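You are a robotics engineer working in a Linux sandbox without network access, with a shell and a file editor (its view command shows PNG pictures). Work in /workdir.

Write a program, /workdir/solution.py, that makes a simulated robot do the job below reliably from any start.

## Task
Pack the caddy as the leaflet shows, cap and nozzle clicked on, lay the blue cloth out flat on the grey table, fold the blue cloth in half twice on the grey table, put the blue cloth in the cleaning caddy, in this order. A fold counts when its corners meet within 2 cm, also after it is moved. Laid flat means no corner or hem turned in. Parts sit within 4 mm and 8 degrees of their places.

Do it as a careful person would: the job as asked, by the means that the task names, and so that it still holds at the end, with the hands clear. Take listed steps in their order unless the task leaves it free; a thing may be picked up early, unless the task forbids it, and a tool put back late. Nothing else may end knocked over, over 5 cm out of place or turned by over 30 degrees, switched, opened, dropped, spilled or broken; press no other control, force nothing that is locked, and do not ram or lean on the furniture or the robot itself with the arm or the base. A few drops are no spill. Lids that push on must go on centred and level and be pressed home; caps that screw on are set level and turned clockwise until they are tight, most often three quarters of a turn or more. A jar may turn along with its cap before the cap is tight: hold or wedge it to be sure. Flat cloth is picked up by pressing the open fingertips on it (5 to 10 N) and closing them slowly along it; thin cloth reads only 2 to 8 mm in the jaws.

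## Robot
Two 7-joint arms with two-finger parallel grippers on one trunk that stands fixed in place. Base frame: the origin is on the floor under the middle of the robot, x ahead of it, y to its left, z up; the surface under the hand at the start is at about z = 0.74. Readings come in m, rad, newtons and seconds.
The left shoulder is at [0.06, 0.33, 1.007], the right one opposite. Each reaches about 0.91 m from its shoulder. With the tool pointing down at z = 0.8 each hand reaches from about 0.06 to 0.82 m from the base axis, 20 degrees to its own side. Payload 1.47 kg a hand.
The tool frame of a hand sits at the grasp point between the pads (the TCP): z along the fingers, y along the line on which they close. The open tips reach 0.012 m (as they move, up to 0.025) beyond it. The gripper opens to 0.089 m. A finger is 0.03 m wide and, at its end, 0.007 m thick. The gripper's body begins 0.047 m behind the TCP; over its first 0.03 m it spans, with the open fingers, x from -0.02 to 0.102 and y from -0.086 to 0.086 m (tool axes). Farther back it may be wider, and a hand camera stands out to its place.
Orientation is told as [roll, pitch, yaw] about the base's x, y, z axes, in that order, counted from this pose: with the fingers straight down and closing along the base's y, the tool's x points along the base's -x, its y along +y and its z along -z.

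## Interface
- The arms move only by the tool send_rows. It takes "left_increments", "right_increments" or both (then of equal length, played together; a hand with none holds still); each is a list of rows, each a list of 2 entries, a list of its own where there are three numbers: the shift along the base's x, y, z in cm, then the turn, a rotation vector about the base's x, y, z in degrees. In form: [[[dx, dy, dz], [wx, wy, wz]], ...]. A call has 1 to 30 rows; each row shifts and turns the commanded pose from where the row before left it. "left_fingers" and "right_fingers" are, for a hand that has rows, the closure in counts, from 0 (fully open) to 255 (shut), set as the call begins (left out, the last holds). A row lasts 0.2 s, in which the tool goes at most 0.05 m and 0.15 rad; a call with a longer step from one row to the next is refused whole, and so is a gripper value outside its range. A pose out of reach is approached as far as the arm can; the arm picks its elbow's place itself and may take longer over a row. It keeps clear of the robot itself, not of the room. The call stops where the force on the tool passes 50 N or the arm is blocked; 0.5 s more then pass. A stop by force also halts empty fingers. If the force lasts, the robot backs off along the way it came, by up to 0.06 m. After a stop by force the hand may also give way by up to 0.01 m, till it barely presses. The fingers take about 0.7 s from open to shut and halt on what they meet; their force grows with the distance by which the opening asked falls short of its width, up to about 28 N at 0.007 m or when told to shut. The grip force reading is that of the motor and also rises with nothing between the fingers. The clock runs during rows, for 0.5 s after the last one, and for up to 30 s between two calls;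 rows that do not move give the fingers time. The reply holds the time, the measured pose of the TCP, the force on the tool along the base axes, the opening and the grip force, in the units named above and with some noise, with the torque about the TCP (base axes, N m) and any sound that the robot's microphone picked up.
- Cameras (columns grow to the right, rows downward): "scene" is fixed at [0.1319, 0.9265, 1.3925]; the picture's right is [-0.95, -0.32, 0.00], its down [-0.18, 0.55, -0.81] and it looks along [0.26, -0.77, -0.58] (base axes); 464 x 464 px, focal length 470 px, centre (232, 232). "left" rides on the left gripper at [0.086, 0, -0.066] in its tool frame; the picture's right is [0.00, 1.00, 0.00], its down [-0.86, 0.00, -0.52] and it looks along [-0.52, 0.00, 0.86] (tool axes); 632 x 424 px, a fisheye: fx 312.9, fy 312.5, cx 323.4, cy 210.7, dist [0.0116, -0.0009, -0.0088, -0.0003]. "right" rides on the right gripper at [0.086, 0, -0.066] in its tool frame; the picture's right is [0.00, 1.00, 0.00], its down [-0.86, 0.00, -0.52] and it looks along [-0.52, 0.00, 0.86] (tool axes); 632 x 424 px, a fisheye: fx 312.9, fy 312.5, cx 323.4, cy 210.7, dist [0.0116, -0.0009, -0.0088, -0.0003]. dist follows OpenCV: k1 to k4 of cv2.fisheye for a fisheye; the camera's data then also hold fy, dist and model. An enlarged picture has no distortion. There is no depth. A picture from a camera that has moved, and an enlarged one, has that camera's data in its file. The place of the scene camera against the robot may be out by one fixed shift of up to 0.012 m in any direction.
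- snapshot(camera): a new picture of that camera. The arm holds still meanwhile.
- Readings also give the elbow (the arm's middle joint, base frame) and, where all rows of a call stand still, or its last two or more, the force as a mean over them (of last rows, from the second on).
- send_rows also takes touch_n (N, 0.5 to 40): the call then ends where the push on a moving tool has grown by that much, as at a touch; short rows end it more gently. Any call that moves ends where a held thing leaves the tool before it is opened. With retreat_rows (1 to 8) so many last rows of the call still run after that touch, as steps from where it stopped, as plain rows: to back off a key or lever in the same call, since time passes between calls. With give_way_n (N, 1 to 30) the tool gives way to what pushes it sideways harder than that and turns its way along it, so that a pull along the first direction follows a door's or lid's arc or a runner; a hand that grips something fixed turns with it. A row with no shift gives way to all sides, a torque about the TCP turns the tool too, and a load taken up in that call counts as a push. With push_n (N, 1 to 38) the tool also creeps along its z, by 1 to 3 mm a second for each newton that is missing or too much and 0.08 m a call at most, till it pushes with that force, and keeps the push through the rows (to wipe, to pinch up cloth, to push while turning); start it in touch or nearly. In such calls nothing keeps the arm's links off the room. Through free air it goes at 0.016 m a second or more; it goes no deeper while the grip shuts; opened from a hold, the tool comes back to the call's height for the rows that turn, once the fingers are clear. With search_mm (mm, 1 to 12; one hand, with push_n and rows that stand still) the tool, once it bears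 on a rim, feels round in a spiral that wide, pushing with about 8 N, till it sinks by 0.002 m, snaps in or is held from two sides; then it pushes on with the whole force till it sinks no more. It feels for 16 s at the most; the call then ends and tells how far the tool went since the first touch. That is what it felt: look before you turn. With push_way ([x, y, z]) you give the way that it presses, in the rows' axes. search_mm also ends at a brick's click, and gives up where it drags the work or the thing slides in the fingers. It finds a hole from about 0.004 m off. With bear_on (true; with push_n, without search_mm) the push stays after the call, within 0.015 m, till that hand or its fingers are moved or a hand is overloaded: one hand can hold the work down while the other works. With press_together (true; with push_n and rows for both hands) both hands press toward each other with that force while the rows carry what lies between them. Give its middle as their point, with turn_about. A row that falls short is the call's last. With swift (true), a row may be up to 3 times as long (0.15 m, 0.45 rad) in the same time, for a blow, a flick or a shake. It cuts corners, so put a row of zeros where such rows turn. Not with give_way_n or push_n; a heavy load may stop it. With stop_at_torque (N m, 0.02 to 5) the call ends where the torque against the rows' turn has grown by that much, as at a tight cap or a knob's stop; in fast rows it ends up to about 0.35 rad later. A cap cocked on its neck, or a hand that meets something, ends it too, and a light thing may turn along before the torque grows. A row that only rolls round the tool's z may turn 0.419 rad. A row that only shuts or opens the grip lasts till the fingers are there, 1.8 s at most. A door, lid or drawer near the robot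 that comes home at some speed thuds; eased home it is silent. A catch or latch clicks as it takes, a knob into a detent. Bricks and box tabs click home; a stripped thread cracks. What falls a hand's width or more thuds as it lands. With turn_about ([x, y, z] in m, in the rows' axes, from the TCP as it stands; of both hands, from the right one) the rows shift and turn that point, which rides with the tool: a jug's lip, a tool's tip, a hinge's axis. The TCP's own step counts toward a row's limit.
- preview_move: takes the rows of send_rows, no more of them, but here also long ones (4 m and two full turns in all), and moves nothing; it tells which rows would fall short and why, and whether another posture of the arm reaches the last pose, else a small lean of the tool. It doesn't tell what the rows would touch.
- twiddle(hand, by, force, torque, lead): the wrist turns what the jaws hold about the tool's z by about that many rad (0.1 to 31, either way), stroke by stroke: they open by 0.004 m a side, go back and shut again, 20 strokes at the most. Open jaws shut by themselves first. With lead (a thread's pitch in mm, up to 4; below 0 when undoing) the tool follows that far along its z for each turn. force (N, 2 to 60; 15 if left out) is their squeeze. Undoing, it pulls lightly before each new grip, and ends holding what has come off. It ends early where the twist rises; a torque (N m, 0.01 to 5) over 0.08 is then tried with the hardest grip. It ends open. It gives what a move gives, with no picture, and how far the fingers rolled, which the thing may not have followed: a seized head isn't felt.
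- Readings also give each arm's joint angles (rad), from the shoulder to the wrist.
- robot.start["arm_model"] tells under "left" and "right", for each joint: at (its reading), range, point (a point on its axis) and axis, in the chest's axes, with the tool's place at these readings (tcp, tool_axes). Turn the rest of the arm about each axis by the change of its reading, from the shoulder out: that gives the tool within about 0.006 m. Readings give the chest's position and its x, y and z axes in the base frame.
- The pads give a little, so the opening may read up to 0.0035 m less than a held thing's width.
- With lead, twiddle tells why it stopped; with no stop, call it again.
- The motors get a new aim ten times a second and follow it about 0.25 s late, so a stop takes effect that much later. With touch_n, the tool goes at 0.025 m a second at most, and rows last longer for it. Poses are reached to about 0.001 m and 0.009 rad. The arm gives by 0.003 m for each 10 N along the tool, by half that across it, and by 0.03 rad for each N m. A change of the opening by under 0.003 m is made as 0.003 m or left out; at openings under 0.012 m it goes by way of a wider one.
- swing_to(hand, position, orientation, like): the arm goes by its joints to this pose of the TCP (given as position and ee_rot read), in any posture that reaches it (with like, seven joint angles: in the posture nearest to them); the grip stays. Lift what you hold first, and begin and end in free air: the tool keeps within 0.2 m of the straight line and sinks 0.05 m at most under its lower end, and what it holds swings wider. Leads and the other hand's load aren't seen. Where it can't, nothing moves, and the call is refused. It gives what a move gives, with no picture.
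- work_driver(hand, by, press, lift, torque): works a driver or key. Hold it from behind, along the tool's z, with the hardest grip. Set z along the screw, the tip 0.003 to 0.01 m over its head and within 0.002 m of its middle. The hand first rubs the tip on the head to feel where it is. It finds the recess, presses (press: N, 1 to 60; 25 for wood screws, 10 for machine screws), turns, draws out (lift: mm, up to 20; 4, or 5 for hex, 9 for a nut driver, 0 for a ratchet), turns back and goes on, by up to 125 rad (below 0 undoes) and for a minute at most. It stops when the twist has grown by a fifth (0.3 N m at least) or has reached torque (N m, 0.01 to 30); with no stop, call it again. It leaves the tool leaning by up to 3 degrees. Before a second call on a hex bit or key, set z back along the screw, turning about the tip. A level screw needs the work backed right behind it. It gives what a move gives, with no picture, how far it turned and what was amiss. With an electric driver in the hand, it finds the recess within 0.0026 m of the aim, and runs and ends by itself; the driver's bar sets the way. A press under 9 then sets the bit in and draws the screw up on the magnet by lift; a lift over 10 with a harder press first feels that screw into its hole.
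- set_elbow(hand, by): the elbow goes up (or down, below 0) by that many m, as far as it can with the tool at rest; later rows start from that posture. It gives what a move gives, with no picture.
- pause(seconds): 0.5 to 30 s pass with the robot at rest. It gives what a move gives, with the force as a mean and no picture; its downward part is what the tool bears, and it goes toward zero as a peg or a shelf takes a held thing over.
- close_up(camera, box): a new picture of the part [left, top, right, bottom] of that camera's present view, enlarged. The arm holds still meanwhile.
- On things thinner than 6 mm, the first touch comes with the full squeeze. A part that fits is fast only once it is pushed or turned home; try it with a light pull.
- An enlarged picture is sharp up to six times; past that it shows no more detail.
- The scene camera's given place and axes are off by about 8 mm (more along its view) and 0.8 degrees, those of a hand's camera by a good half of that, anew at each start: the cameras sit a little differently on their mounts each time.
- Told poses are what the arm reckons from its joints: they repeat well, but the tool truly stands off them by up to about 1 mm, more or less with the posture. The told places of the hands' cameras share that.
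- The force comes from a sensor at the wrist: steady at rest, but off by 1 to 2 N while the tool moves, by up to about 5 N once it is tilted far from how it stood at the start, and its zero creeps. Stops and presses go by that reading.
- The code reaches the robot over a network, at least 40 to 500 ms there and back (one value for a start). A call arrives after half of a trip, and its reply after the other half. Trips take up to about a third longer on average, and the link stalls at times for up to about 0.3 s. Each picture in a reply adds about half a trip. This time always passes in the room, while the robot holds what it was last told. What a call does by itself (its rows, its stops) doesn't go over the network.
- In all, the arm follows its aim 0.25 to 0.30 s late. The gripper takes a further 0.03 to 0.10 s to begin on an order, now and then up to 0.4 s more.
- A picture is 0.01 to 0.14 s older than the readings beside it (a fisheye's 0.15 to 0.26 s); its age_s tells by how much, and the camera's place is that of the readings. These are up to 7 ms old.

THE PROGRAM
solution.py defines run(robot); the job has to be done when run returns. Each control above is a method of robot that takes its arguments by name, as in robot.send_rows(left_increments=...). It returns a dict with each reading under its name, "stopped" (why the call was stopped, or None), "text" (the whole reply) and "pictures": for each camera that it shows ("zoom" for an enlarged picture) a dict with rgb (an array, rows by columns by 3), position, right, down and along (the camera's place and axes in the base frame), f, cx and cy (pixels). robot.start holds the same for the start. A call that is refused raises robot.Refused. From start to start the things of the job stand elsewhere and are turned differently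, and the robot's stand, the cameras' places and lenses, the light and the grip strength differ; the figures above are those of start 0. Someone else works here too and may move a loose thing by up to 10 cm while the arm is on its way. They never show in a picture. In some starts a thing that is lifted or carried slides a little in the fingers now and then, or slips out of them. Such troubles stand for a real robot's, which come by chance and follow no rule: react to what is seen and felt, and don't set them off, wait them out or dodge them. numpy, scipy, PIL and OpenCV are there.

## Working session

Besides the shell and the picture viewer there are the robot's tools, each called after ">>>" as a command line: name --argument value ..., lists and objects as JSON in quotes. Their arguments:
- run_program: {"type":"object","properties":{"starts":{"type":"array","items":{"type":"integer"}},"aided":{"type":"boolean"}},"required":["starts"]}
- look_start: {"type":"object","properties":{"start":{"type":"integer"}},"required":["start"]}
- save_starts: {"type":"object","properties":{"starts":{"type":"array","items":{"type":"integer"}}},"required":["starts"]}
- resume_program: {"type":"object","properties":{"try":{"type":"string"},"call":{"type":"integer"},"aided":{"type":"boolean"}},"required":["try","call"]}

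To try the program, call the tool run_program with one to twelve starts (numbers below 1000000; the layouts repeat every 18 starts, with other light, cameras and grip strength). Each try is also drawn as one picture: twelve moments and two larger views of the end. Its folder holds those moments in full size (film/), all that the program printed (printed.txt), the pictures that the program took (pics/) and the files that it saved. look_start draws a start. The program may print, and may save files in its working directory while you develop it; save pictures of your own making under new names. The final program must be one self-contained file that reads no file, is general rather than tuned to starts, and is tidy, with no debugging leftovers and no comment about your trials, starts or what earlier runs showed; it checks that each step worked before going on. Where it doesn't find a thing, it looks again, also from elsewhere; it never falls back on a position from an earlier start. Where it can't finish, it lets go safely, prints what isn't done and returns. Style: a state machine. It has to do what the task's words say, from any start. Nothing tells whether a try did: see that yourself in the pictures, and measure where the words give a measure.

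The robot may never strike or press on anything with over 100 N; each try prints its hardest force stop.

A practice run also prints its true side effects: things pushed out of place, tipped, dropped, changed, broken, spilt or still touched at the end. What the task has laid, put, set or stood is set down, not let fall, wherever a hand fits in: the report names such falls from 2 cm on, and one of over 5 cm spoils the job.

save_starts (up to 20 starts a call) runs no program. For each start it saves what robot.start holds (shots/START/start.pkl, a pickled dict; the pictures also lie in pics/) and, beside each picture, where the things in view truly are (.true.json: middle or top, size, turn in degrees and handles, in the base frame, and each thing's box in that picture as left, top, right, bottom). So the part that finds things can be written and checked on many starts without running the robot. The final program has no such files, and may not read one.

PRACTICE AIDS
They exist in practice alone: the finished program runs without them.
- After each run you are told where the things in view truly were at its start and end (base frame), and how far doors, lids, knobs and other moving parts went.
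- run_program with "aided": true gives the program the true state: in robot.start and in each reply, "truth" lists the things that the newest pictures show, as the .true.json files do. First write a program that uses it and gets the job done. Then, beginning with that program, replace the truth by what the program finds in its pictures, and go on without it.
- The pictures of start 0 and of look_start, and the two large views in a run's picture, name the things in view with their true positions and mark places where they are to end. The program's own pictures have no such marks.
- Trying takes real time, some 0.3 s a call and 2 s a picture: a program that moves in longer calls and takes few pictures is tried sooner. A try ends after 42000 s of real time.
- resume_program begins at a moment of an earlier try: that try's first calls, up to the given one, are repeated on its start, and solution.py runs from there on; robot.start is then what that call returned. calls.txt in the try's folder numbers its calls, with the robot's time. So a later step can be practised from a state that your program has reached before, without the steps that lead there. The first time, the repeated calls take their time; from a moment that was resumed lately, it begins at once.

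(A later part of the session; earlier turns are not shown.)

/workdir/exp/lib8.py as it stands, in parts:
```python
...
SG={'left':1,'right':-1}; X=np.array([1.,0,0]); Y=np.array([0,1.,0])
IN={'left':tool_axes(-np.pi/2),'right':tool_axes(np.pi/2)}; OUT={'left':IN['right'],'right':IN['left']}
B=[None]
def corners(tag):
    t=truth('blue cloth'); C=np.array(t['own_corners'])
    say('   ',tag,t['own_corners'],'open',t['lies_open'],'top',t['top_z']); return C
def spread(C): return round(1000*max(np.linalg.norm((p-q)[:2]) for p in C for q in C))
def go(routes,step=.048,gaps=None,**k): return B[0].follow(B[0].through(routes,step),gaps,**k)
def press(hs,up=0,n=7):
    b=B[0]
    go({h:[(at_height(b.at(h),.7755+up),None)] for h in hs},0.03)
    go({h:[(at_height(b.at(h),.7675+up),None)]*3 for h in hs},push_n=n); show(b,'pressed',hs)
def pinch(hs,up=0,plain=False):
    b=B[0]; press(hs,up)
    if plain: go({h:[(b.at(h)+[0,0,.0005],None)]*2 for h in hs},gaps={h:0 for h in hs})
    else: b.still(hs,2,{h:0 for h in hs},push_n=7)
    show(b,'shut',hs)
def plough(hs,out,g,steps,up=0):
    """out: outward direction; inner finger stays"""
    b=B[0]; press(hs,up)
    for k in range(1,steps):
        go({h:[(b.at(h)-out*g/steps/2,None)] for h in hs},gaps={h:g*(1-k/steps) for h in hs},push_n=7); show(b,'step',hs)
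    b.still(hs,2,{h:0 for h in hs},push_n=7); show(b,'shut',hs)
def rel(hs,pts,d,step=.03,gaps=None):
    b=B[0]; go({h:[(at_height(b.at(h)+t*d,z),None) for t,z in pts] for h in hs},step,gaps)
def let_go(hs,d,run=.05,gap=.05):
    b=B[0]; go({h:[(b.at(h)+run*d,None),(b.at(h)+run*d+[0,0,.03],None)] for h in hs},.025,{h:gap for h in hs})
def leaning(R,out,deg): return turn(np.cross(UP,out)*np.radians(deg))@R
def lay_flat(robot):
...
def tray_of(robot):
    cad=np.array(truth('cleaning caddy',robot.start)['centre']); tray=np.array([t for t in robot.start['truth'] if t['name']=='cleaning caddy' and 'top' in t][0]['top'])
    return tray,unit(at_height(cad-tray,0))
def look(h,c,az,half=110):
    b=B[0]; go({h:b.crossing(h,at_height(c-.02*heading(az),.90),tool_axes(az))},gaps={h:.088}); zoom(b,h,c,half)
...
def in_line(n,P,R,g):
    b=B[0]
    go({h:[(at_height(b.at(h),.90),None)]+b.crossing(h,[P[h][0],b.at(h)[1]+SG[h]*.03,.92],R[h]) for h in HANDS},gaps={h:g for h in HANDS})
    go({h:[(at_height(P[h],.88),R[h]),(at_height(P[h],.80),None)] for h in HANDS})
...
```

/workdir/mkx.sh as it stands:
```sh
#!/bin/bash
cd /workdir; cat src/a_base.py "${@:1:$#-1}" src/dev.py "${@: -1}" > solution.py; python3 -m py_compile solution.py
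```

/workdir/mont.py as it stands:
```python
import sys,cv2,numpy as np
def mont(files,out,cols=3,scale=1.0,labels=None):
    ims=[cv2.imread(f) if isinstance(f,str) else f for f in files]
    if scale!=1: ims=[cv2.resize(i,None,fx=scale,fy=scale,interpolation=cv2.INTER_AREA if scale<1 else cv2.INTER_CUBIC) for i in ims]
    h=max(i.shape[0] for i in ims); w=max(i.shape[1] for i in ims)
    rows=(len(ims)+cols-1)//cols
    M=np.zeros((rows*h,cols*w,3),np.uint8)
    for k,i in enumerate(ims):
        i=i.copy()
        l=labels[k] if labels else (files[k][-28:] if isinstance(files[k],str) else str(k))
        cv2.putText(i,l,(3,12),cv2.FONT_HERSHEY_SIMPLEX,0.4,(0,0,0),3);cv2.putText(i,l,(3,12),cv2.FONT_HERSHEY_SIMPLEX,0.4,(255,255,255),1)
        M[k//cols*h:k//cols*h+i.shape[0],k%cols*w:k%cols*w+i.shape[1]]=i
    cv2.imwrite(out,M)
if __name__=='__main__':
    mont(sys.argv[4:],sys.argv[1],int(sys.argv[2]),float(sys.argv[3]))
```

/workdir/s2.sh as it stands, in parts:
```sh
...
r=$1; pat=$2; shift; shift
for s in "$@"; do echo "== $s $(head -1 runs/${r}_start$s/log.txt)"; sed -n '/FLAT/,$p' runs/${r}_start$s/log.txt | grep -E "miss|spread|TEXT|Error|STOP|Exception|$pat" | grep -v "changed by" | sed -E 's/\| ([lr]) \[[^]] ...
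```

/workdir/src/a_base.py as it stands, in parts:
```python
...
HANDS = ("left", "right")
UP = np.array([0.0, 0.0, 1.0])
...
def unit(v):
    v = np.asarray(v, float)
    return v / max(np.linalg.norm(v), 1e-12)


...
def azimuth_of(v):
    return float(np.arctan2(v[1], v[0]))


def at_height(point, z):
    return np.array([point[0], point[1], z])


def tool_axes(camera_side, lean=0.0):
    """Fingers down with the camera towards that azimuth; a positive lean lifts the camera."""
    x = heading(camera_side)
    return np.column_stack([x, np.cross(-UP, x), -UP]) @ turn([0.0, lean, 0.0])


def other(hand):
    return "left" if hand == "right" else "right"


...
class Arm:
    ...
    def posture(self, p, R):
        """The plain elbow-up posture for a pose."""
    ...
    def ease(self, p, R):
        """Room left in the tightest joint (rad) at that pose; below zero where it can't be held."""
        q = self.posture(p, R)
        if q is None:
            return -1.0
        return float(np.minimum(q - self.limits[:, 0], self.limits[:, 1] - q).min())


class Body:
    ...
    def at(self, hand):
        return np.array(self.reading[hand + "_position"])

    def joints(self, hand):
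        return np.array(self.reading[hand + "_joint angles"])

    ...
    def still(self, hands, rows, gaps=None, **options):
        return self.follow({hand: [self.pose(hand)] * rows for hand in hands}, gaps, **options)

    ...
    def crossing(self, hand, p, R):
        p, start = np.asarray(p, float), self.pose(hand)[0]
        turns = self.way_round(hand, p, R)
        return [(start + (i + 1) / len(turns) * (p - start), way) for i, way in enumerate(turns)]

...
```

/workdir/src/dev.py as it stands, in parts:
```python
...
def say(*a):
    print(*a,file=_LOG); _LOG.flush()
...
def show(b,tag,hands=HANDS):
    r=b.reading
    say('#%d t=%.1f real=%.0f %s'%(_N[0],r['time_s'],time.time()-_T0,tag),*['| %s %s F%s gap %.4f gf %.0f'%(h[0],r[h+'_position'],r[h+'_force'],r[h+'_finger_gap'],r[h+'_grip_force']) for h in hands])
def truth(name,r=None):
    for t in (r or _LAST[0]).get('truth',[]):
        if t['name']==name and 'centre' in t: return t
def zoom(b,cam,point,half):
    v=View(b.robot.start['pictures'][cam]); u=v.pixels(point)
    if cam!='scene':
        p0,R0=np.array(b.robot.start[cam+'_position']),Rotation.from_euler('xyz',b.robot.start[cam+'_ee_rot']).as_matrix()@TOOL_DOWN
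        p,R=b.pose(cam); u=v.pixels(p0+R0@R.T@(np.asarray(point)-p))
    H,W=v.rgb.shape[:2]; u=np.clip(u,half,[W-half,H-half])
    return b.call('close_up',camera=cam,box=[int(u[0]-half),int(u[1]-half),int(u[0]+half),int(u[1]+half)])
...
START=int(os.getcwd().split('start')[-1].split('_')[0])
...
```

```bash
cd /workdir; cat exp/e7.py | cut -c1-250; for s in 7 25 43 9 27 45 63 12 15 16 34 52; do echo "== $s $(head -1 runs/011_start$s/log.txt)"; sed -n '/FLAT/,/miss1/p' runs/011_start$s/log.txt | grep -E "miss1|over|held|FOLD1" | cut -c1-170; done | head -60
```

```text
EDGE={0:(-80,-20),2:(-70,-5),3:(-60,-20),6:(-55,-10),7:(-78,-15),9:(-92,-22),10:(-105,-5),11:(-50,0),12:(-55,5),15:(-92,-25),16:(-60,5),17:(-75,-5)}
YC={0:-.08,2:.02,3:-.04,6:-.03,7:-.06,9:-.03,10:-.1,11:-.07,12:-.02,15:-.04,16:-.03,17:-.1}
VAR={7:(2,.04,1),25:(2,.04,2),9:(2,.05,2),27:(2,.05,1),16:(2,.06,2),34:(2,.06,1),
     43:(1,.02,0),45:(1,.03,0),52:(1,.04,0),15:(1,.02,1),12:(1,.03,1),63:(1,.012,0)}
def experiment(robot):
    b=Body(robot); s=START%18; method,par,opt=VAR[START]; say('layout',s,VAR[START]); gap,off=.04,.005
    SG={'left':1,'right':-1}; X=np.array([1.,0,0]); Y=np.array([0,1.,0])
    def corners(tag):
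        t=truth('blue cloth'); C=np.array(t['own_corners'])
        say('   ',tag,t['own_corners'],'open',t['lies_open'],'top',t['top_z']); return C
    def go(routes,step=.048,gaps=None,**k): return b.follow(b.through(routes,step),gaps,**k)
    def pinch(hs,up=0):
        go({h:[(at_height(b.at(h),.7755+up),None)] for h in hs},0.03)
        go({h:[(at_height(b.at(h),.7675+up),None)]*3 for h in hs},push_n=7); show(b,'pressed',hs)
        b.still(hs,2,{h:0 for h in hs},push_n=7); show(b,'shut',hs)
    def rel(hs,pts,d,step=.03,gaps=None):
        go({h:[(at_height(b.at(h)+t*d,z),None) for t,z in pts] for h in hs},step,gaps)
    def let_go(hs,d):
        go({h:[(b.at(h)+.05*d,None),(b.at(h)+.05*d+[0,0,.03],None)] for h in hs},.025,{h:.05 for h in hs})
    for h,y in(('left',.17),('right',-.22)): b.swing(h,np.array([.42,y,1.0]),tool_axes(0))
    IN={'left':tool_axes(-np.pi/2),'right':tool_axes(np.pi/2)}
    a3,a2=np.radians(EDGE[s]); R={'left':tool_axes(a3),'right':tool_axes(a2)}
    hs=HANDS; C=np.array(truth('blue cloth',robot.start)['own_corners'])
    for g,f in((.04,.005),(.05,.01),(.06,.01)):
        inn=g/2-f
        P={'left':C[3]+.018*heading(a3)+inn*heading(a3-np.pi/2),'right':C[2]+.018*heading(a2)+inn*heading(a2+np.pi/2)}
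        go({h:b.crossing(h,at_height(P[h],.83),R[h]) for h in hs},gaps={h:g for h in hs})
        pinch(hs); hs=[h for h in hs if b.gap(h)<.0005]
        if not hs: break
        go({h:[(b.at(h)+[0,0,.04],None)] for h in hs},gaps={h:.03 for h in hs}); C=corners('retry')
    yc=YC[s]
    go({h:[(b.at(h)+[0,0,.05],None),([.34,yc+SG[h]*.135,1.12],IN[h])] for h in HANDS},gaps={h:0 for h in HANDS}); show(b,'lifted')
    go({h:[([.34,yc+SG[h]*.175,1.12],None)] for h in HANDS},touch_n=2); show(b,'stretched'); corners('hang')
    if min(b.gap(h) for h in HANDS)<0.0003: return
    w=(b.at('left')[1]-b.at('right')[1])/2-.002; xf=.595
    go({h:[([x,yc+SG[h]*w,z],None) for x,z in [(.23,1.12),(.24,1.085),(.29,1.045),(xf-.04,.82),(xf,.804)]] for h in HANDS},.035)
    let_go(HANDS,X)
    C=corners('FLAT'); say('sides',[round(float(np.linalg.norm(C[i]-C[(i+1)%4])),3) for i in range(4)])
    a=.042; inn=gap/2-off; shut={h:0 for h in HANDS}
    def lay_fold(d,z0,ends):
        # hanging -> bottom half along d, then back
        rel(HANDS,[(0,1.118),(.01,1.085),(.06,1.045),(.20,.915),(.16,.885),(.12,z0+(.085 if opt else .068))],d,.03); show(b,'over'); C=corners('over')
        mid=ends(C); now=(b.at('left')+b.at('right'))/2; t=(mid-now)@d+a; side=at_height(mid-now-((mid-now)@d)*d,0)
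        return t,side,C
    if method==1:
        e=unit(at_height(C[1]-C[0],0)); n=np.cross(UP,e)
        P={'left':C[0]+.018*e+inn*n,'right':C[1]-.018*e+inn*n}; R={'left':tool_axes(azimuth_of(e)),'right':tool_axes(azimuth_of(-e))}
        go({h:[(at_height(P[h],.82),R[h])] for h in HANDS},gaps={h:gap for h in HANDS}); pinch(HANDS); corners('pinched')
        w=np.linalg.norm(b.at('left')-b.at('right'))/2; grip=(b.at('left')+b.at('right'))/2-(C[0]+C[1])/2
        go({h:[(b.at(h)+[0,0,.03],None),([.34,yc+SG[h]*w,1.0],IN[h]),([.27,yc+SG[h]*w,1.125],None)] for h in HANDS},.04,shut); corners('hang')
        t,side,C=lay_fold(X,.77,lambda C:(C[2]+C[3])/2)
        e2=unit(at_height(C[2]-C[3],0)); o=np.cross(e2,UP); mid=(C[2]+C[3])/2
        A={h:mid-SG[h]*w*e2-a*o for h in HANDS}
        go({h:[(at_height(A[h]-(.004 if opt else .012)*o,.77+par+.015),None),(at_height(A[h],.77+par),None)] for h in HANDS},.02); show(b,'down'); corners('held')
        let_go(HANDS,o); pairs=((0,3),(1,2))
    else:
        L,Rr=(C[0]+C[3])/2,(C[1]+C[2])/2; e=unit(at_height(Rr-L,0))
        P={'left':L+.018*e,'right':Rr-.018*e}; R={'left':tool_axes(azimuth_of(e)),'right':tool_axes(azimuth_of(-e))}
        go({h:[(at_height(P[h],.82),R[h])] for h in HANDS},gaps={h:par for h in HANDS}); pinch(HANDS); corners('pinched')
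        w=np.linalg.norm(b.at('left')-b.at('right'))/2
        go({h:[(at_height(b.at(h),.94),None),([.27,yc+SG[h]*w,.945],IN[h])] for h in HANDS},.03,shut); show(b,'hang'); corners('hang'); zoom(b,'scene',b.at('left')-[0,0,.08],70)
        rel(HANDS,[(.01,.925),(.03,.905),(.16,.80),(.18,.79)],X,.025); show(b,'down'); corners('held')
        let_go(HANDS,X)
    go({h:[([.38,yc+SG[h]*.19,.93],None)] for h in HANDS},gaps={h:.085 for h in HANDS})
    for h,i in zip(HANDS,(0,1)): zoom(b,h,[.36,yc+SG[h]*.14,.74],130)
    C=corners('FOLD1'); say('miss1',C[3]-C[0],C[2]-C[1])
    A_=(C[1]+C[2])/2; B_=(C[0]+C[3])/2; e=unit(at_height(B_-A_,0)); n=np.cross(e,UP); hs=HANDS
    R={'left':tool_axes(azimuth_of(n)),'right':tool_axes(azimuth_of(-n))}
    def both(P,g):
        go({h:b.crossing(h,at_height(P[h],.90)+([.03,.12,0] if h=='left' else [0,-.03,0]),R[h]) for h in HANDS},gaps={h:g for h in HANDS})
        go({h:[(at_height(P[h],.84),None),(at_height(P[h],.80),None)] for h in HANDS})
    if method==1:
        E=B_+e*abs((C[0]-C[3])@e)/2; E=E+n*abs((C[0]-C[3])@n)/2
        P={'right':E+.018*n-inn*e,'left':E+.138*n-inn*e}; both(P,gap); pinch(HANDS,.003); C=corners('pinched')
        sh=((C[0]+C[3])/2-b.at('right'))@n
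        go({h:[(b.at(h)+[0,0,.03],None),(at_height(b.at(h)-.06*e,1.0),None),(at_height(b.at(h)-.03*e,1.125),None)] for h in HANDS},.04,shut); corners('hang'); zoom(b,'scene',b.at('left')-[0,0,.17],110)
        t,side,C=lay_fold(-e,.778,lambda C:(C[1]+C[2])/2)
        Q=(C[1]+C[2])/2-a*e-sh*n; A={h:Q+b.at(h)-b.at('right') for h in HANDS}
        go({h:[(at_height(A[h]-(.004 if opt else .012)*e,.778+par+.015),None),(at_height(A[h],.778+par),None)] for h in HANDS},.02); show(b,'down'); corners('held')
        let_go(HANDS,e)
    else:
        M=(A_+B_)/2
        if opt==2: both({'right':M+.018*n,'left':M+.140*n},par)
        else:
            hs=['right']; go({'left':[([.42,.33,1.02],None)],'right':b.crossing('right',at_height(M+.08*n,.83),R['left'])},gaps={'right':par})
        pinch(hs,.003); corners('pinched')
        rel(hs,[(0,.94),(.14,.945)],e,.03,{h:0 for h in hs}); show(b,'hang',hs); corners('hang'); zoom(b,'scene',b.at('right')-[0,0,.08],70)
        rel(hs,[(.01,.925),(.03,.905),(.16,.805),(.18,.795)],-e,.025); show(b,'down',hs); corners('held')
        let_go(hs,-e)
    go({'left':[(b.at('left')+[.02,.04,.12],None),([.42,.33,1.02],None)],'right':[(b.at('right')+[0,-.02,.12],None)]},gaps={h:.085 for h in HANDS})
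    c=np.array(truth('blue cloth')['centre']); h='right'
    go({h:b.crossing(h,at_height(c-.12*n,.93),tool_axes(azimuth_of(n)))}); zoom(b,h,c,150)
    C=corners('FOLD2'); say('spread2',round(max(np.linalg.norm((p-q)[:2]) for p in C for q in C),4),'centre',c-C.mean(0))
    g=.05; o=-e; edge=c-.082*e
    cad=np.array(truth('cleaning caddy',robot.start)['centre']); tray=np.array([t for t in robot.start['truth'] if t['name']=='cleaning caddy' and 'top' in t][0]['top'])
    holes=unit(at_height(cad-tray,0)); P=edge-(g/2-.008)*o
    best=None
    for side in(1,-1):
        cam=side*np.cross(o,UP); d=side*np.cross(UP,-holes)
        R0,R1=tool_axes(azimuth_of(cam)),tool_axes(azimuth_of(-holes)); arm=b.arms['right']
        score=min(arm.ease(at_height(P,.77),R0),arm.ease(at_height(tray-.16*d,.93),R1),arm.ease(at_height(tray+.1*d,.8),R1))
        q0,q1=arm.posture(at_height(P,.9),R0),arm.posture(at_height(tray,.9),R1)
        if score>0: score=min(score,.3)-.05*abs(q0[6]-q1[6])+1
        if best is None or score>best[0]: best=(score,R0,R1,d)
    score,R0,R1,d=best; say('entry',d,score)
    go({h:b.crossing(h,at_height(P,.85),R0)},gaps={h:g}); go({h:[(at_height(P,.81),None)]}); pinch([h],.006); corners('pinched')
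    go({h:[(b.at(h)+[0,0,.03],None),(b.at(h)-.07*o+[0,0,.13],None),(b.at(h)-.07*o+[0,0,.25],None)]},.03,{h:0}); show(b,'up',[h]); corners('up')
    zoom(b,'scene',b.at(h)-[0,0,.08],70)
    go({h:b.crossing(h,at_height(tray-.16*d,1.01),R1)},.035)
    go({h:[(at_height(tray-.16*d,.93),None),(at_height(tray-.09*d,.905),None),(at_height(tray+.03*d,.82),None),(at_height(tray+.045*d,.80),None)]},.025); show(b,'in',[h]); corners('in')
    go({h:[(b.at(h)+.03*d,None),(b.at(h)+.035*d+[0,0,.04],None),(b.at(h)+[0,0,.16],None)]},.025,{h:.05})
    go({h:[(at_height(tray+.1*holes,.96),None)]},gaps={h:.088}); zoom(b,h,tray,170)
    C=corners('END'); say('spread3',round(max(np.linalg.norm((p-q)[:2]) for p in C for q in C),4),'centre',np.array(truth('blue cloth')['centre'])-tray)
== 7 layout 7 (2, 0.04, 1)
    held [[0.297, 0.122, 0.743], [0.3, -0.224, 0.743], [0.3, -0.241, 0.741], [0.301, 0.116, 0.741]] open 0.48 top 0.781
    FOLD1 [[0.297, 0.122, 0.743], [0.3, -0.223, 0.743], [0.3, -0.241, 0.741], [0.301, 0.116, 0.741]] open 0.52 top 0.756
miss1 [ 0.004 -0.006 -0.002] [ 0.    -0.018 -0.002]
== 25 layout 7 (2, 0.04, 2)
    held [[0.296, 0.12, 0.743], [0.305, -0.226, 0.743], [0.304, -0.244, 0.741], [0.303, 0.113, 0.741]] open 0.47 top 0.783
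    FOLD1 [[0.296, 0.119, 0.743], [0.305, -0.226, 0.743], [0.304, -0.243, 0.741], [0.302, 0.113, 0.741]] open 0.51 top 0.755
miss1 [ 0.006 -0.006 -0.002] [-0.001 -0.017 -0.002]
== 43 layout 7 (1, 0.02, 0)
#16 t=40.2 real=422 over | l [0.3877, 0.0937, 0.8375] F[0.6, 0.2, -0.1] gap 0.0025 gf 28 | r [0.3883, -0.2133, 0.8381] F[0.2, 0.4, 0.0] gap 0.0028 gf 28
    over [[0.387, 0.112, 0.813], [0.388, -0.23, 0.815], [0.259, -0.251, 0.743], [0.259, 0.099, 0.759]] open 0.61 top 0.831
    held [[0.301, 0.095, 0.765], [0.3, -0.245, 0.767], [0.248, -0.253, 0.743], [0.26, 0.096, 0.759]] open 0.51 top 0.783
    FOLD1 [[0.271, 0.098, 0.75], [0.272, -0.247, 0.743], [0.248, -0.253, 0.743], [0.255, 0.098, 0.752]] open 0.51 top 0.759
miss1 [-0.016  0.     0.002] [-0.024 -0.006  0.   ]
== 9 layout 9 (2, 0.05, 2)
    held [[0.306, 0.154, 0.743], [0.307, -0.193, 0.742], [0.308, -0.214, 0.741], [0.307, 0.145, 0.741]] open 0.46 top 0.782
    FOLD1 [[0.306, 0.154, 0.743], [0.307, -0.193, 0.742], [0.308, -0.214, 0.741], [0.307, 0.145, 0.741]] open 0.51 top 0.763
miss1 [ 0.001 -0.009 -0.002] [ 0.001 -0.021 -0.001]
== 27 layout 9 (2, 0.05, 1)
    held [[0.298, 0.149, 0.743], [0.306, -0.197, 0.743], [0.307, -0.216, 0.741], [0.3, 0.143, 0.741]] open 0.46 top 0.784
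    FOLD1 [[0.297, 0.149, 0.743], [0.306, -0.197, 0.743], [0.307, -0.215, 0.741], [0.3, 0.143, 0.741]] open 0.5 top 0.757
miss1 [ 0.003 -0.006 -0.002] [ 0.001 -0.018 -0.002]
== 45 layout 9 (1, 0.03, 0)
#16 t=49.7 real=518 over | l [0.3891, 0.1223, 0.8385] F[0.1, 0.0, -0.1] gap 0.0025 gf 28 | r [0.388, -0.182, 0.8373] F[0.1, 0.0, 0.0] gap 0.0025 gf 28
    over [[0.389, 0.141, 0.814], [0.388, -0.199, 0.814], [0.276, -0.221, 0.741], [0.267, 0.133, 0.751]] open 0.56 top 0.83
    held [[0.309, 0.128, 0.775], [0.317, -0.212, 0.776], [0.265, -0.222, 0.741], [0.267, 0.132, 0.751]] open 0.51 top 0.791
    FOLD1 [[0.268, 0.129, 0.743], [0.279, -0.215, 0.743], [0.265, -0.222, 0.741], [0.265, 0.133, 0.741]] open 0.52 top 0.757
miss1 [-0.003  0.004 -0.002] [-0.014 -0.007 -0.002]
== 63 layout 9 (1, 0.012, 0)
#16 t=57.0 real=590 over | l [0.3885, 0.1237, 0.8383] F[0.1, -0.2, 0.0] gap 0.0022 gf 28 | r [0.388, -0.1851, 0.8375] F[-0.2, 0.1, 0.1] gap 0.0033 gf 4
    over [[0.388, 0.141, 0.813], [0.388, -0.202, 0.813], [0.277, -0.22, 0.741], [0.28, 0.135, 0.75]] open 0.56 top 0.829
    held [[0.32, 0.128, 0.757], [0.319, -0.213, 0.758], [0.268, -0.22, 0.741], [0.28, 0.134, 0.75]] open 0.51 top 0.774
    FOLD1 [[0.296, 0.129, 0.743], [0.296, -0.215, 0.744], [0.268, -0.22, 0.741], [0.28, 0.134, 0.75]] open 0.51 top 0.759
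miss1 [-0.016  0.005  0.007] [-0.028 -0.005 -0.003]
== 12 layout 12 (1, 0.03, 1)
#16 t=39.9 real=409 over | l [0.3884, 0.1349, 0.8547] F[-0.1, 0.6, -0.3] gap 0.0024 gf 28 | r [0.388, -0.1752, 0.8557] F[-0.8, -0.2, 0.1] gap 0.0024 gf 27
    over [[0.387, 0.152, 0.83], [0.388, -0.192, 0.833], [0.265, -0.207, 0.743], [0.276, 0.124, 0.741]] open 0.55 top 0.848
    held [[0.316, 0.129, 0.775], [0.307, -0.214, 0.778], [0.25, -0.212, 0.743], [0.279, 0.118, 0.741]] open 0.51 top 0.793
    FOLD1 [[0.274, 0.129, 0.749], [0.274, -0.218, 0.742], [0.25, -0.212, 0.744], [0.277, 0.121, 0.741]] open 0.51 top 0.764
miss1 [ 0.003 -0.008 -0.008] [-0.024  0.006  0.002]
== 15 layout 15 (1, 0.02, 1)
#16 t=41.6 real=403 over | l [0.3881, 0.1145, 0.8548] F[0.1, -0.1, -0.4] gap 0.0026 gf 28 | r [0.388, -0.1953, 0.8555] F[0.0, 0.2, -0.2] gap 0.0026 gf 28
    over [[0.388, 0.129, 0.831], [0.388, -0.213, 0.832], [0.265, -0.228, 0.746], [0.265, 0.114, 0.755]] open 0.56 top 0.847
    held [[0.307, 0.11, 0.767], [0.307, -0.229, 0.766], [0.255, -0.23, 0.746], [0.266, 0.111, 0.756]] open 0.5 top 0.782
    FOLD1 [[0.274, 0.114, 0.744], [0.274, -0.232, 0.743], [0.254, -0.23, 0.745], [0.262, 0.114, 0.748]] open 0.5 top 0.759
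miss1 [-0.012  0.     0.004] [-0.02   0.002  0.002]
== 16 layout 16 (2, 0.06, 2)
    held [[0.292, 0.146, 0.742], [0.304, -0.2, 0.742], [0.307, -0.216, 0.741], [0.304, 0.139, 0.741]] open 0.46 top 0.782
    FOLD1 [[0.291, 0.146, 0.742], [0.304, -0.199, 0.742], [0.306, -0.215, 0.741], [0.304, 0.139, 0.741]] open 0.5 top 0.758
miss1 [ 0.013 -0.007 -0.001] [ 0.002 -0.016 -0.001]
== 34 layout 16 (2, 0.06, 1)
    held [[0.292, 0.147, 0.742], [0.304, -0.2, 0.742], [0.306, -0.215, 0.741], [0.3, 0.139, 0.741]] open 0.47 top 0.782
    FOLD1 [[0.292, 0.147, 0.742], [0.304, -0.2, 0.742], [0.306, -0.215, 0.741], [0.3, 0.139, 0.741]] open 0.5 top 0.758
miss1 [ 0.008 -0.008 -0.001] [ 0.002 -0.015 -0.001]
== 52 layout 16 (1, 0.04, 0)
#16 t=45.3 real=494 over | l [0.3885, 0.124, 0.8382] F[0.1, 0.0, 0.3] gap 0.0024 gf 28 | r [0.389, -0.1843, 0.8383] F[0.0, 0.3, -0.1] gap 0.0024 gf 28
    over [[0.388, 0.143, 0.814], [0.388, -0.202, 0.814], [0.255, -0.214, 0.741], [0.257, 0.133, 0.754]] open 0.6 top 0.829
    held [[0.299, 0.131, 0.786], [0.296, -0.211, 0.785], [0.245, -0.216, 0.741], [0.258, 0.131, 0.754]] open 0.5 top 0.801
    FOLD1 [[0.249, 0.133, 0.741], [0.253, -0.214, 0.743], [0.245, -0.216, 0.741], [0.254, 0.134, 0.741]] open 0.51 top 0.754
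miss1 [0.005 0.001 0.   ] [-0.008 -0.002 -0.002]
```

```bash
cd /workdir; python3 mont.py v/m1.png 4 0.6 runs/013_start{9,27,16,52}/pics/$(ls runs/013_start9/pics | grep zoom.png | tail -2 | head -1) 2>/dev/null; F=""; for s in 9 27 16 52; do F="$F $(ls runs/013_start$s/pics/*zoom.png | tail -2 | head -1)"; done; for s in 9 27 16 52; do F="$F $(ls runs/013_start$s/pics/*zoom.png | tail -1)"; done; python3 mont.py v/m1.png 4 0.6 $F
```

```text
(no output)
```

View /workdir/v/m1.png

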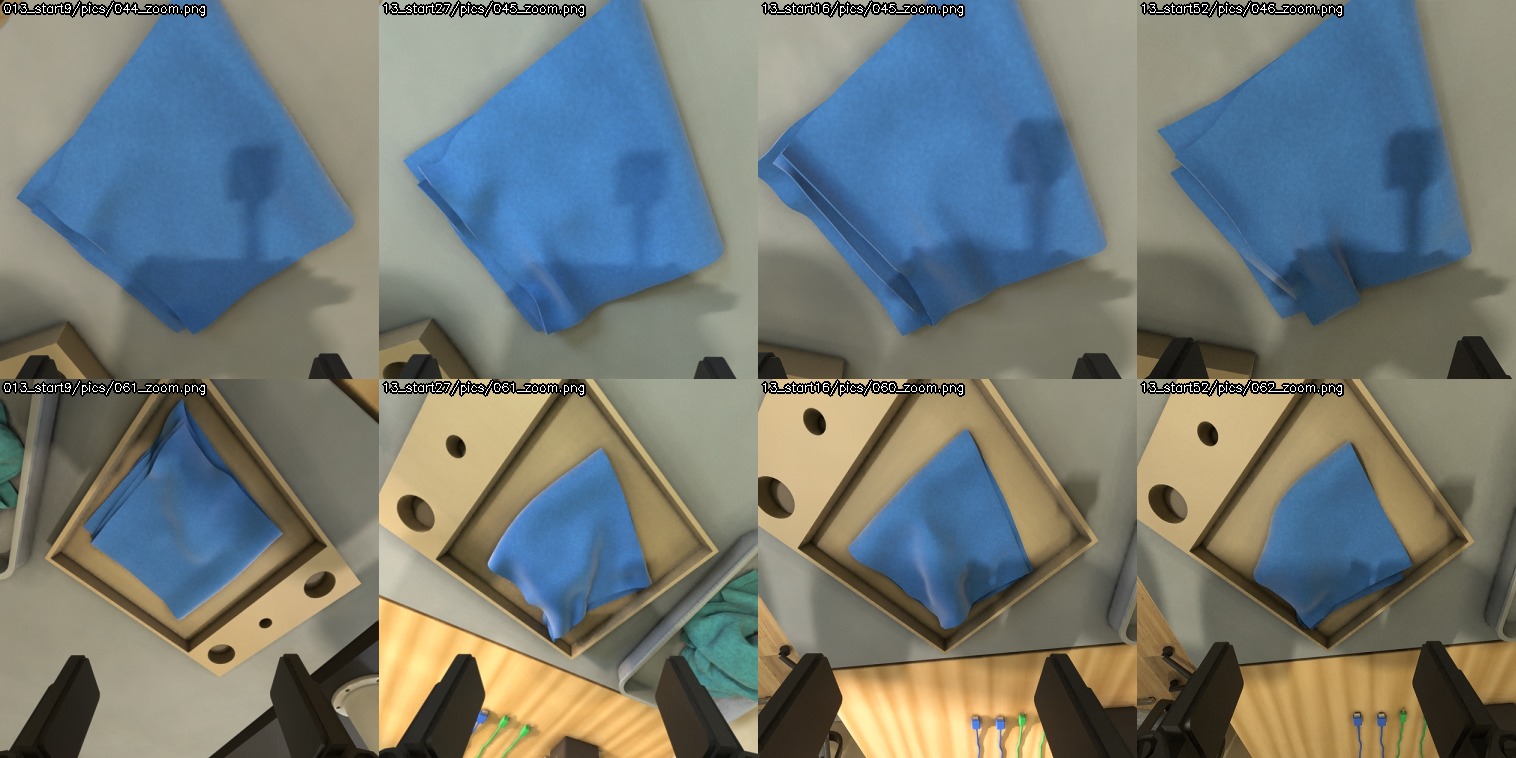

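```bash
cd /workdir
cat > exp/lib10.py <<'E'
def mm(v): return np.round(1000*np.asarray(v)).astype(int)
def rep(tag):
    t=truth('blue cloth'); C=np.array(t['own_corners']); m=C.mean(0); m[2]=C[:,2].min()
    say('REP',tag,'xy',spread(C),'3d',round(1000*max(np.linalg.norm(p-q) for p in C for q in C)),mm(C-m).tolist(),'at',mm(m),'open',t['lies_open'],'top',t['top_z']); return C
def fold_m1(yc,C,xo=.50):
    b=B[0]; gap=.04; inn=.015; e=unit(at_height(C[2]-C[3],0)); n=np.cross(e,UP)
    P={'left':C[3]+.018*e+inn*n,'right':C[2]-.018*e+inn*n}; R={'left':tool_axes(azimuth_of(e)),'right':tool_axes(azimuth_of(-e))}
    go({h:[(at_height(P[h],.80),R[h])] for h in HANDS},gaps={h:gap for h in HANDS}); pinch(HANDS,plain=True); corners('pinched')
    w=np.linalg.norm(b.at('left')-b.at('right'))/2
    go({h:[(b.at(h)+[0,0,.03],None),([.52,yc+SG[h]*w,1.0],IN[h]),([xo,yc+SG[h]*w,1.125],None)] for h in HANDS},.04,{h:0 for h in HANDS}); corners('hang')
    rel(HANDS,[(0,1.118),(.01,1.085),(.06,1.045),(.20,.915),(.16,.885),(.12,.845)],-X,.03); show(b,'over'); C=corners('over')
    e2=unit(at_height(C[1]-C[0],0)); o=np.cross(UP,e2); mid=(C[0]+C[1])/2
    A={h:mid-SG[h]*w*e2-.040*o for h in HANDS}
    go({h:[(at_height(A[h]-.012*o,.825),None),(at_height(A[h],.81),None)] for h in HANDS},.02); corners('held')
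    let_go(HANDS,o); C=corners('FOLD1'); say('miss1',mm(C[3]-C[0]),mm(C[2]-C[1])); return C
def fold_two(C1,far,g,lean,steps,hh,a,gr=.03,speed=.01,pat=True):
    b=B[0]; near=other(far); mv,tg=((1,2),(0,3)) if far=='left' else ((0,3),(1,2))
    A_,B_=C1[list(mv)].mean(0),C1[list(tg)].mean(0)
    e=unit(at_height(A_-B_,0)); o=np.cross(e,UP); o=o*np.sign(o[0])
    E=A_+e*abs((C1[mv[0]]-C1[mv[1]])@e)/2-o*abs((C1[mv[0]]-C1[mv[1]])@o)/2
    inn=g/2-.005-.024*np.sin(np.radians(lean))
    P={far:E-.016*o-inn*e,near:E-.141*o-inn*e}
    R={far:leaning(tool_axes(azimuth_of(o)),e,lean),near:leaning(tool_axes(azimuth_of(-o)),e,lean)}
    in_line(o,P,R,g); plough(HANDS,e,g,steps,.002+g/2*np.sin(np.radians(lean))); corners('pinched')
    P={h:b.at(h) for h in HANDS}; lat=(P[far]-A_)@o; dep=(A_-P[far])@e; say('depth',mm(dep))
    def target(C): return {h:at_height(C[list(tg)].mean(0)+(dep+a)*e+lat*o+P[h]-P[far],.766) for h in HANDS}
    z0=b.at(far)[2]; A=target(C1); arc=lambda h,s,z:(at_height(P[h]+s*(A[h]-P[h]),z),None)
    H=.175-dep-.015
    go({h:[arc(h,.02,z0+.02),arc(h,.2,z0+.75*H),arc(h,.5,z0+H),arc(h,.8,z0+.62*H)] for h in HANDS},.025,{h:0 for h in HANDS}); show(b,'over')
    A=target(corners('over')); zl=.7655+hh
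    go({h:[(at_height(A[h]+.012*e,zl+.015),None),(at_height(A[h],zl),None)] for h in HANDS},.02); show(b,'down'); say('joints',b.joints('left'),b.joints('right')); rep('held')
    b.still(HANDS,2,{h:gr for h in HANDS}); rep('opened')
    go({h:[(b.at(h)-(dep+gr/2+.012)*e,None)] for h in HANDS},speed); rep('wiped')
    go({h:[(b.at(h)+[0,0,.04],None)] for h in HANDS},gaps={h:0 for h in HANDS}); C=rep('FOLD2')
    if pat:
        top=C[list(mv)].mean(0); Q=top+.014*e-.016*o; Q={h:Q+P[h]-P[far] for h in HANDS}
        go({h:[(at_height(Q[h],.81),None)] for h in HANDS}); press(HANDS,.006,12); rep('pressed')
        go({h:[(b.at(h)+[0,0,.04],None)] for h in HANDS}); C=rep('PATTED')
    go({near:[(b.at(near)+[-.02,0,.08],None)],far:[(b.at(far)+[.02,0,.08],None)]},gaps={h:.085 for h in HANDS})
    go({'left':[([b.at('left')[0],.33,1.0],None)],'right':[([b.at('right')[0],-.15,.92],None)]})
    return -e,o
def carry2(robot,end,o,kind,g,lean=6,steps=4):
    """end: outward at the end edge, o: outward at the open side"""
    b=B[0]; h='right'; C=corners('before carry'); tray,holes=tray_of(robot); side=np.cross(UP,holes); m=C.mean(0); arm=b.arms[h]
    c=np.array(truth('blue cloth')['centre']); inn=g/2-.005-.024*np.sin(np.radians(lean))
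    if kind=='diag':
        out=unit(end+o); P=m+out*(((C-m)@out).max()-inn); ways=[unit(-holes+s*side) for s in(1,-1)]; ahead=.127; tip=P+inn*out
    elif kind=='side':
        out=o; P=m+out*(((C-m)@out).max()-inn)-.02*end; ways=[side,-side,-holes]; ahead=.09; tip=P+inn*out
    elif kind=='loop':
        out=-end; P=m-.085*o+out*(.172-inn); ways=[side,-side,-holes]; ahead=.09; tip=P+inn*out
    lat=(tip-c)@np.cross(UP,out) if kind!='diag' else 0.; best=None
    for s1 in(1,-1):
        for d in ways:
            R0=leaning(tool_axes(azimuth_of(s1*np.cross(UP,out))),out,lean); R1=tool_axes(azimuth_of(s1*np.cross(UP,d)))
            score=min(arm.ease(at_height(P,.77),R0),arm.ease(at_height(tray-.15*d,1.0),R1),arm.ease(at_height(tray+.12*d,.8),R1))
            if score>0: score=min(score,.3)-.05*abs(arm.posture(at_height(P,.9),R0)[6]-arm.posture(at_height(tray,.9),R1)[6])+1
            if best is None or score>best[0]: best=(score,R0,R1,d)
    score,R0,R1,d=best; say('entry',d,score,'lat',lat)
    go({h:b.crossing(h,at_height(P,.86),R0)},gaps={h:g}); go({h:[(at_height(P,.81),None)]})
    plough([h],out,g,steps,.003+g/2*np.sin(np.radians(lean))); rep('pinched')
    L={'diag':.25,'side':.23,'loop':.185}[kind]-g; T=tray+lat*np.cross(UP,d)
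    go({h:[(b.at(h)+[0,0,.03],None),(at_height(b.at(h)-.4*L*out,.77+.6*L),None),(at_height(b.at(h)-.6*L*out,.83+L),None)]},.03,{h:0}); show(b,'up',[h]); rep('up')
    zoom(b,'scene',b.at(h)-[0,0,.08],70)
    back=ahead+.02
    go({h:b.crossing(h,at_height(T-back*d,.83+L),R1)},.035)
    tf=ahead-g+.005
    go({h:[(at_height(T+t*d,z),None) for t,z in[(-back,.785+L),(-back+.03,.76+L),(-back+.08,.73+L),(tf-.03,.84),(tf,.825)]]},.025); show(b,'in',[h]); rep('in')
    let_go([h],d,.05,.06); go({h:[(b.at(h)+[0,0,.10],None)]})
    go({h:[(at_height(tray,.96),None)]},gaps={h:.088}); zoom(b,h,tray,190)
    C=rep('END'); say('centre',mm(np.array(truth('blue cloth')['centre'])-tray))
    Q=C.mean(0)-.014*unit(at_height(C.mean(0)-tray,0))
    go({h:[(at_height(Q,.82),None)]},gaps={h:0}); press([h],.011,12); go({h:[(b.at(h)+[0,0,.06],None)]}); rep('ENDPAT')
E
cat > exp/e10.py <<'E'
VAR={9:('left',.05,.014,'diag',.06),27:('left',.065,.014,'side',.06),45:('left',.08,.014,'loop',.05),
     16:('right',.05,.018,'side',.05),34:('right',.065,.018,'loop',.06),52:('right',.08,.018,'diag',.075),
     12:('left',.05,.011,'loop',.04),30:('left',.065,.011,'diag',.05),48:('left',.08,.011,'side',.075),
     15:('right',.05,.014,'diag',.075),33:('right',.065,.014,'diag',.06),51:('right',.08,.014,'loop',.05)}
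def experiment(robot):
    v=VAR[START]; say('layout',START%18,v); far,g,hh,kind,cg=v
    b,yc,C=lay_flat(robot); C=fold_m1(yc,C)
    end,o=fold_two(C,far,g,4,3 if g<.06 else 4,hh,0.)
    c=np.array(truth('blue cloth')['centre']); look('right',c,np.pi*.25,150)
    if spread(corners('x'))<60: carry2(robot,end,o,kind,cg)
E
./mkx.sh exp/lib8.py exp/lib10.py exp/e10.py
```

```text
(no output)
```

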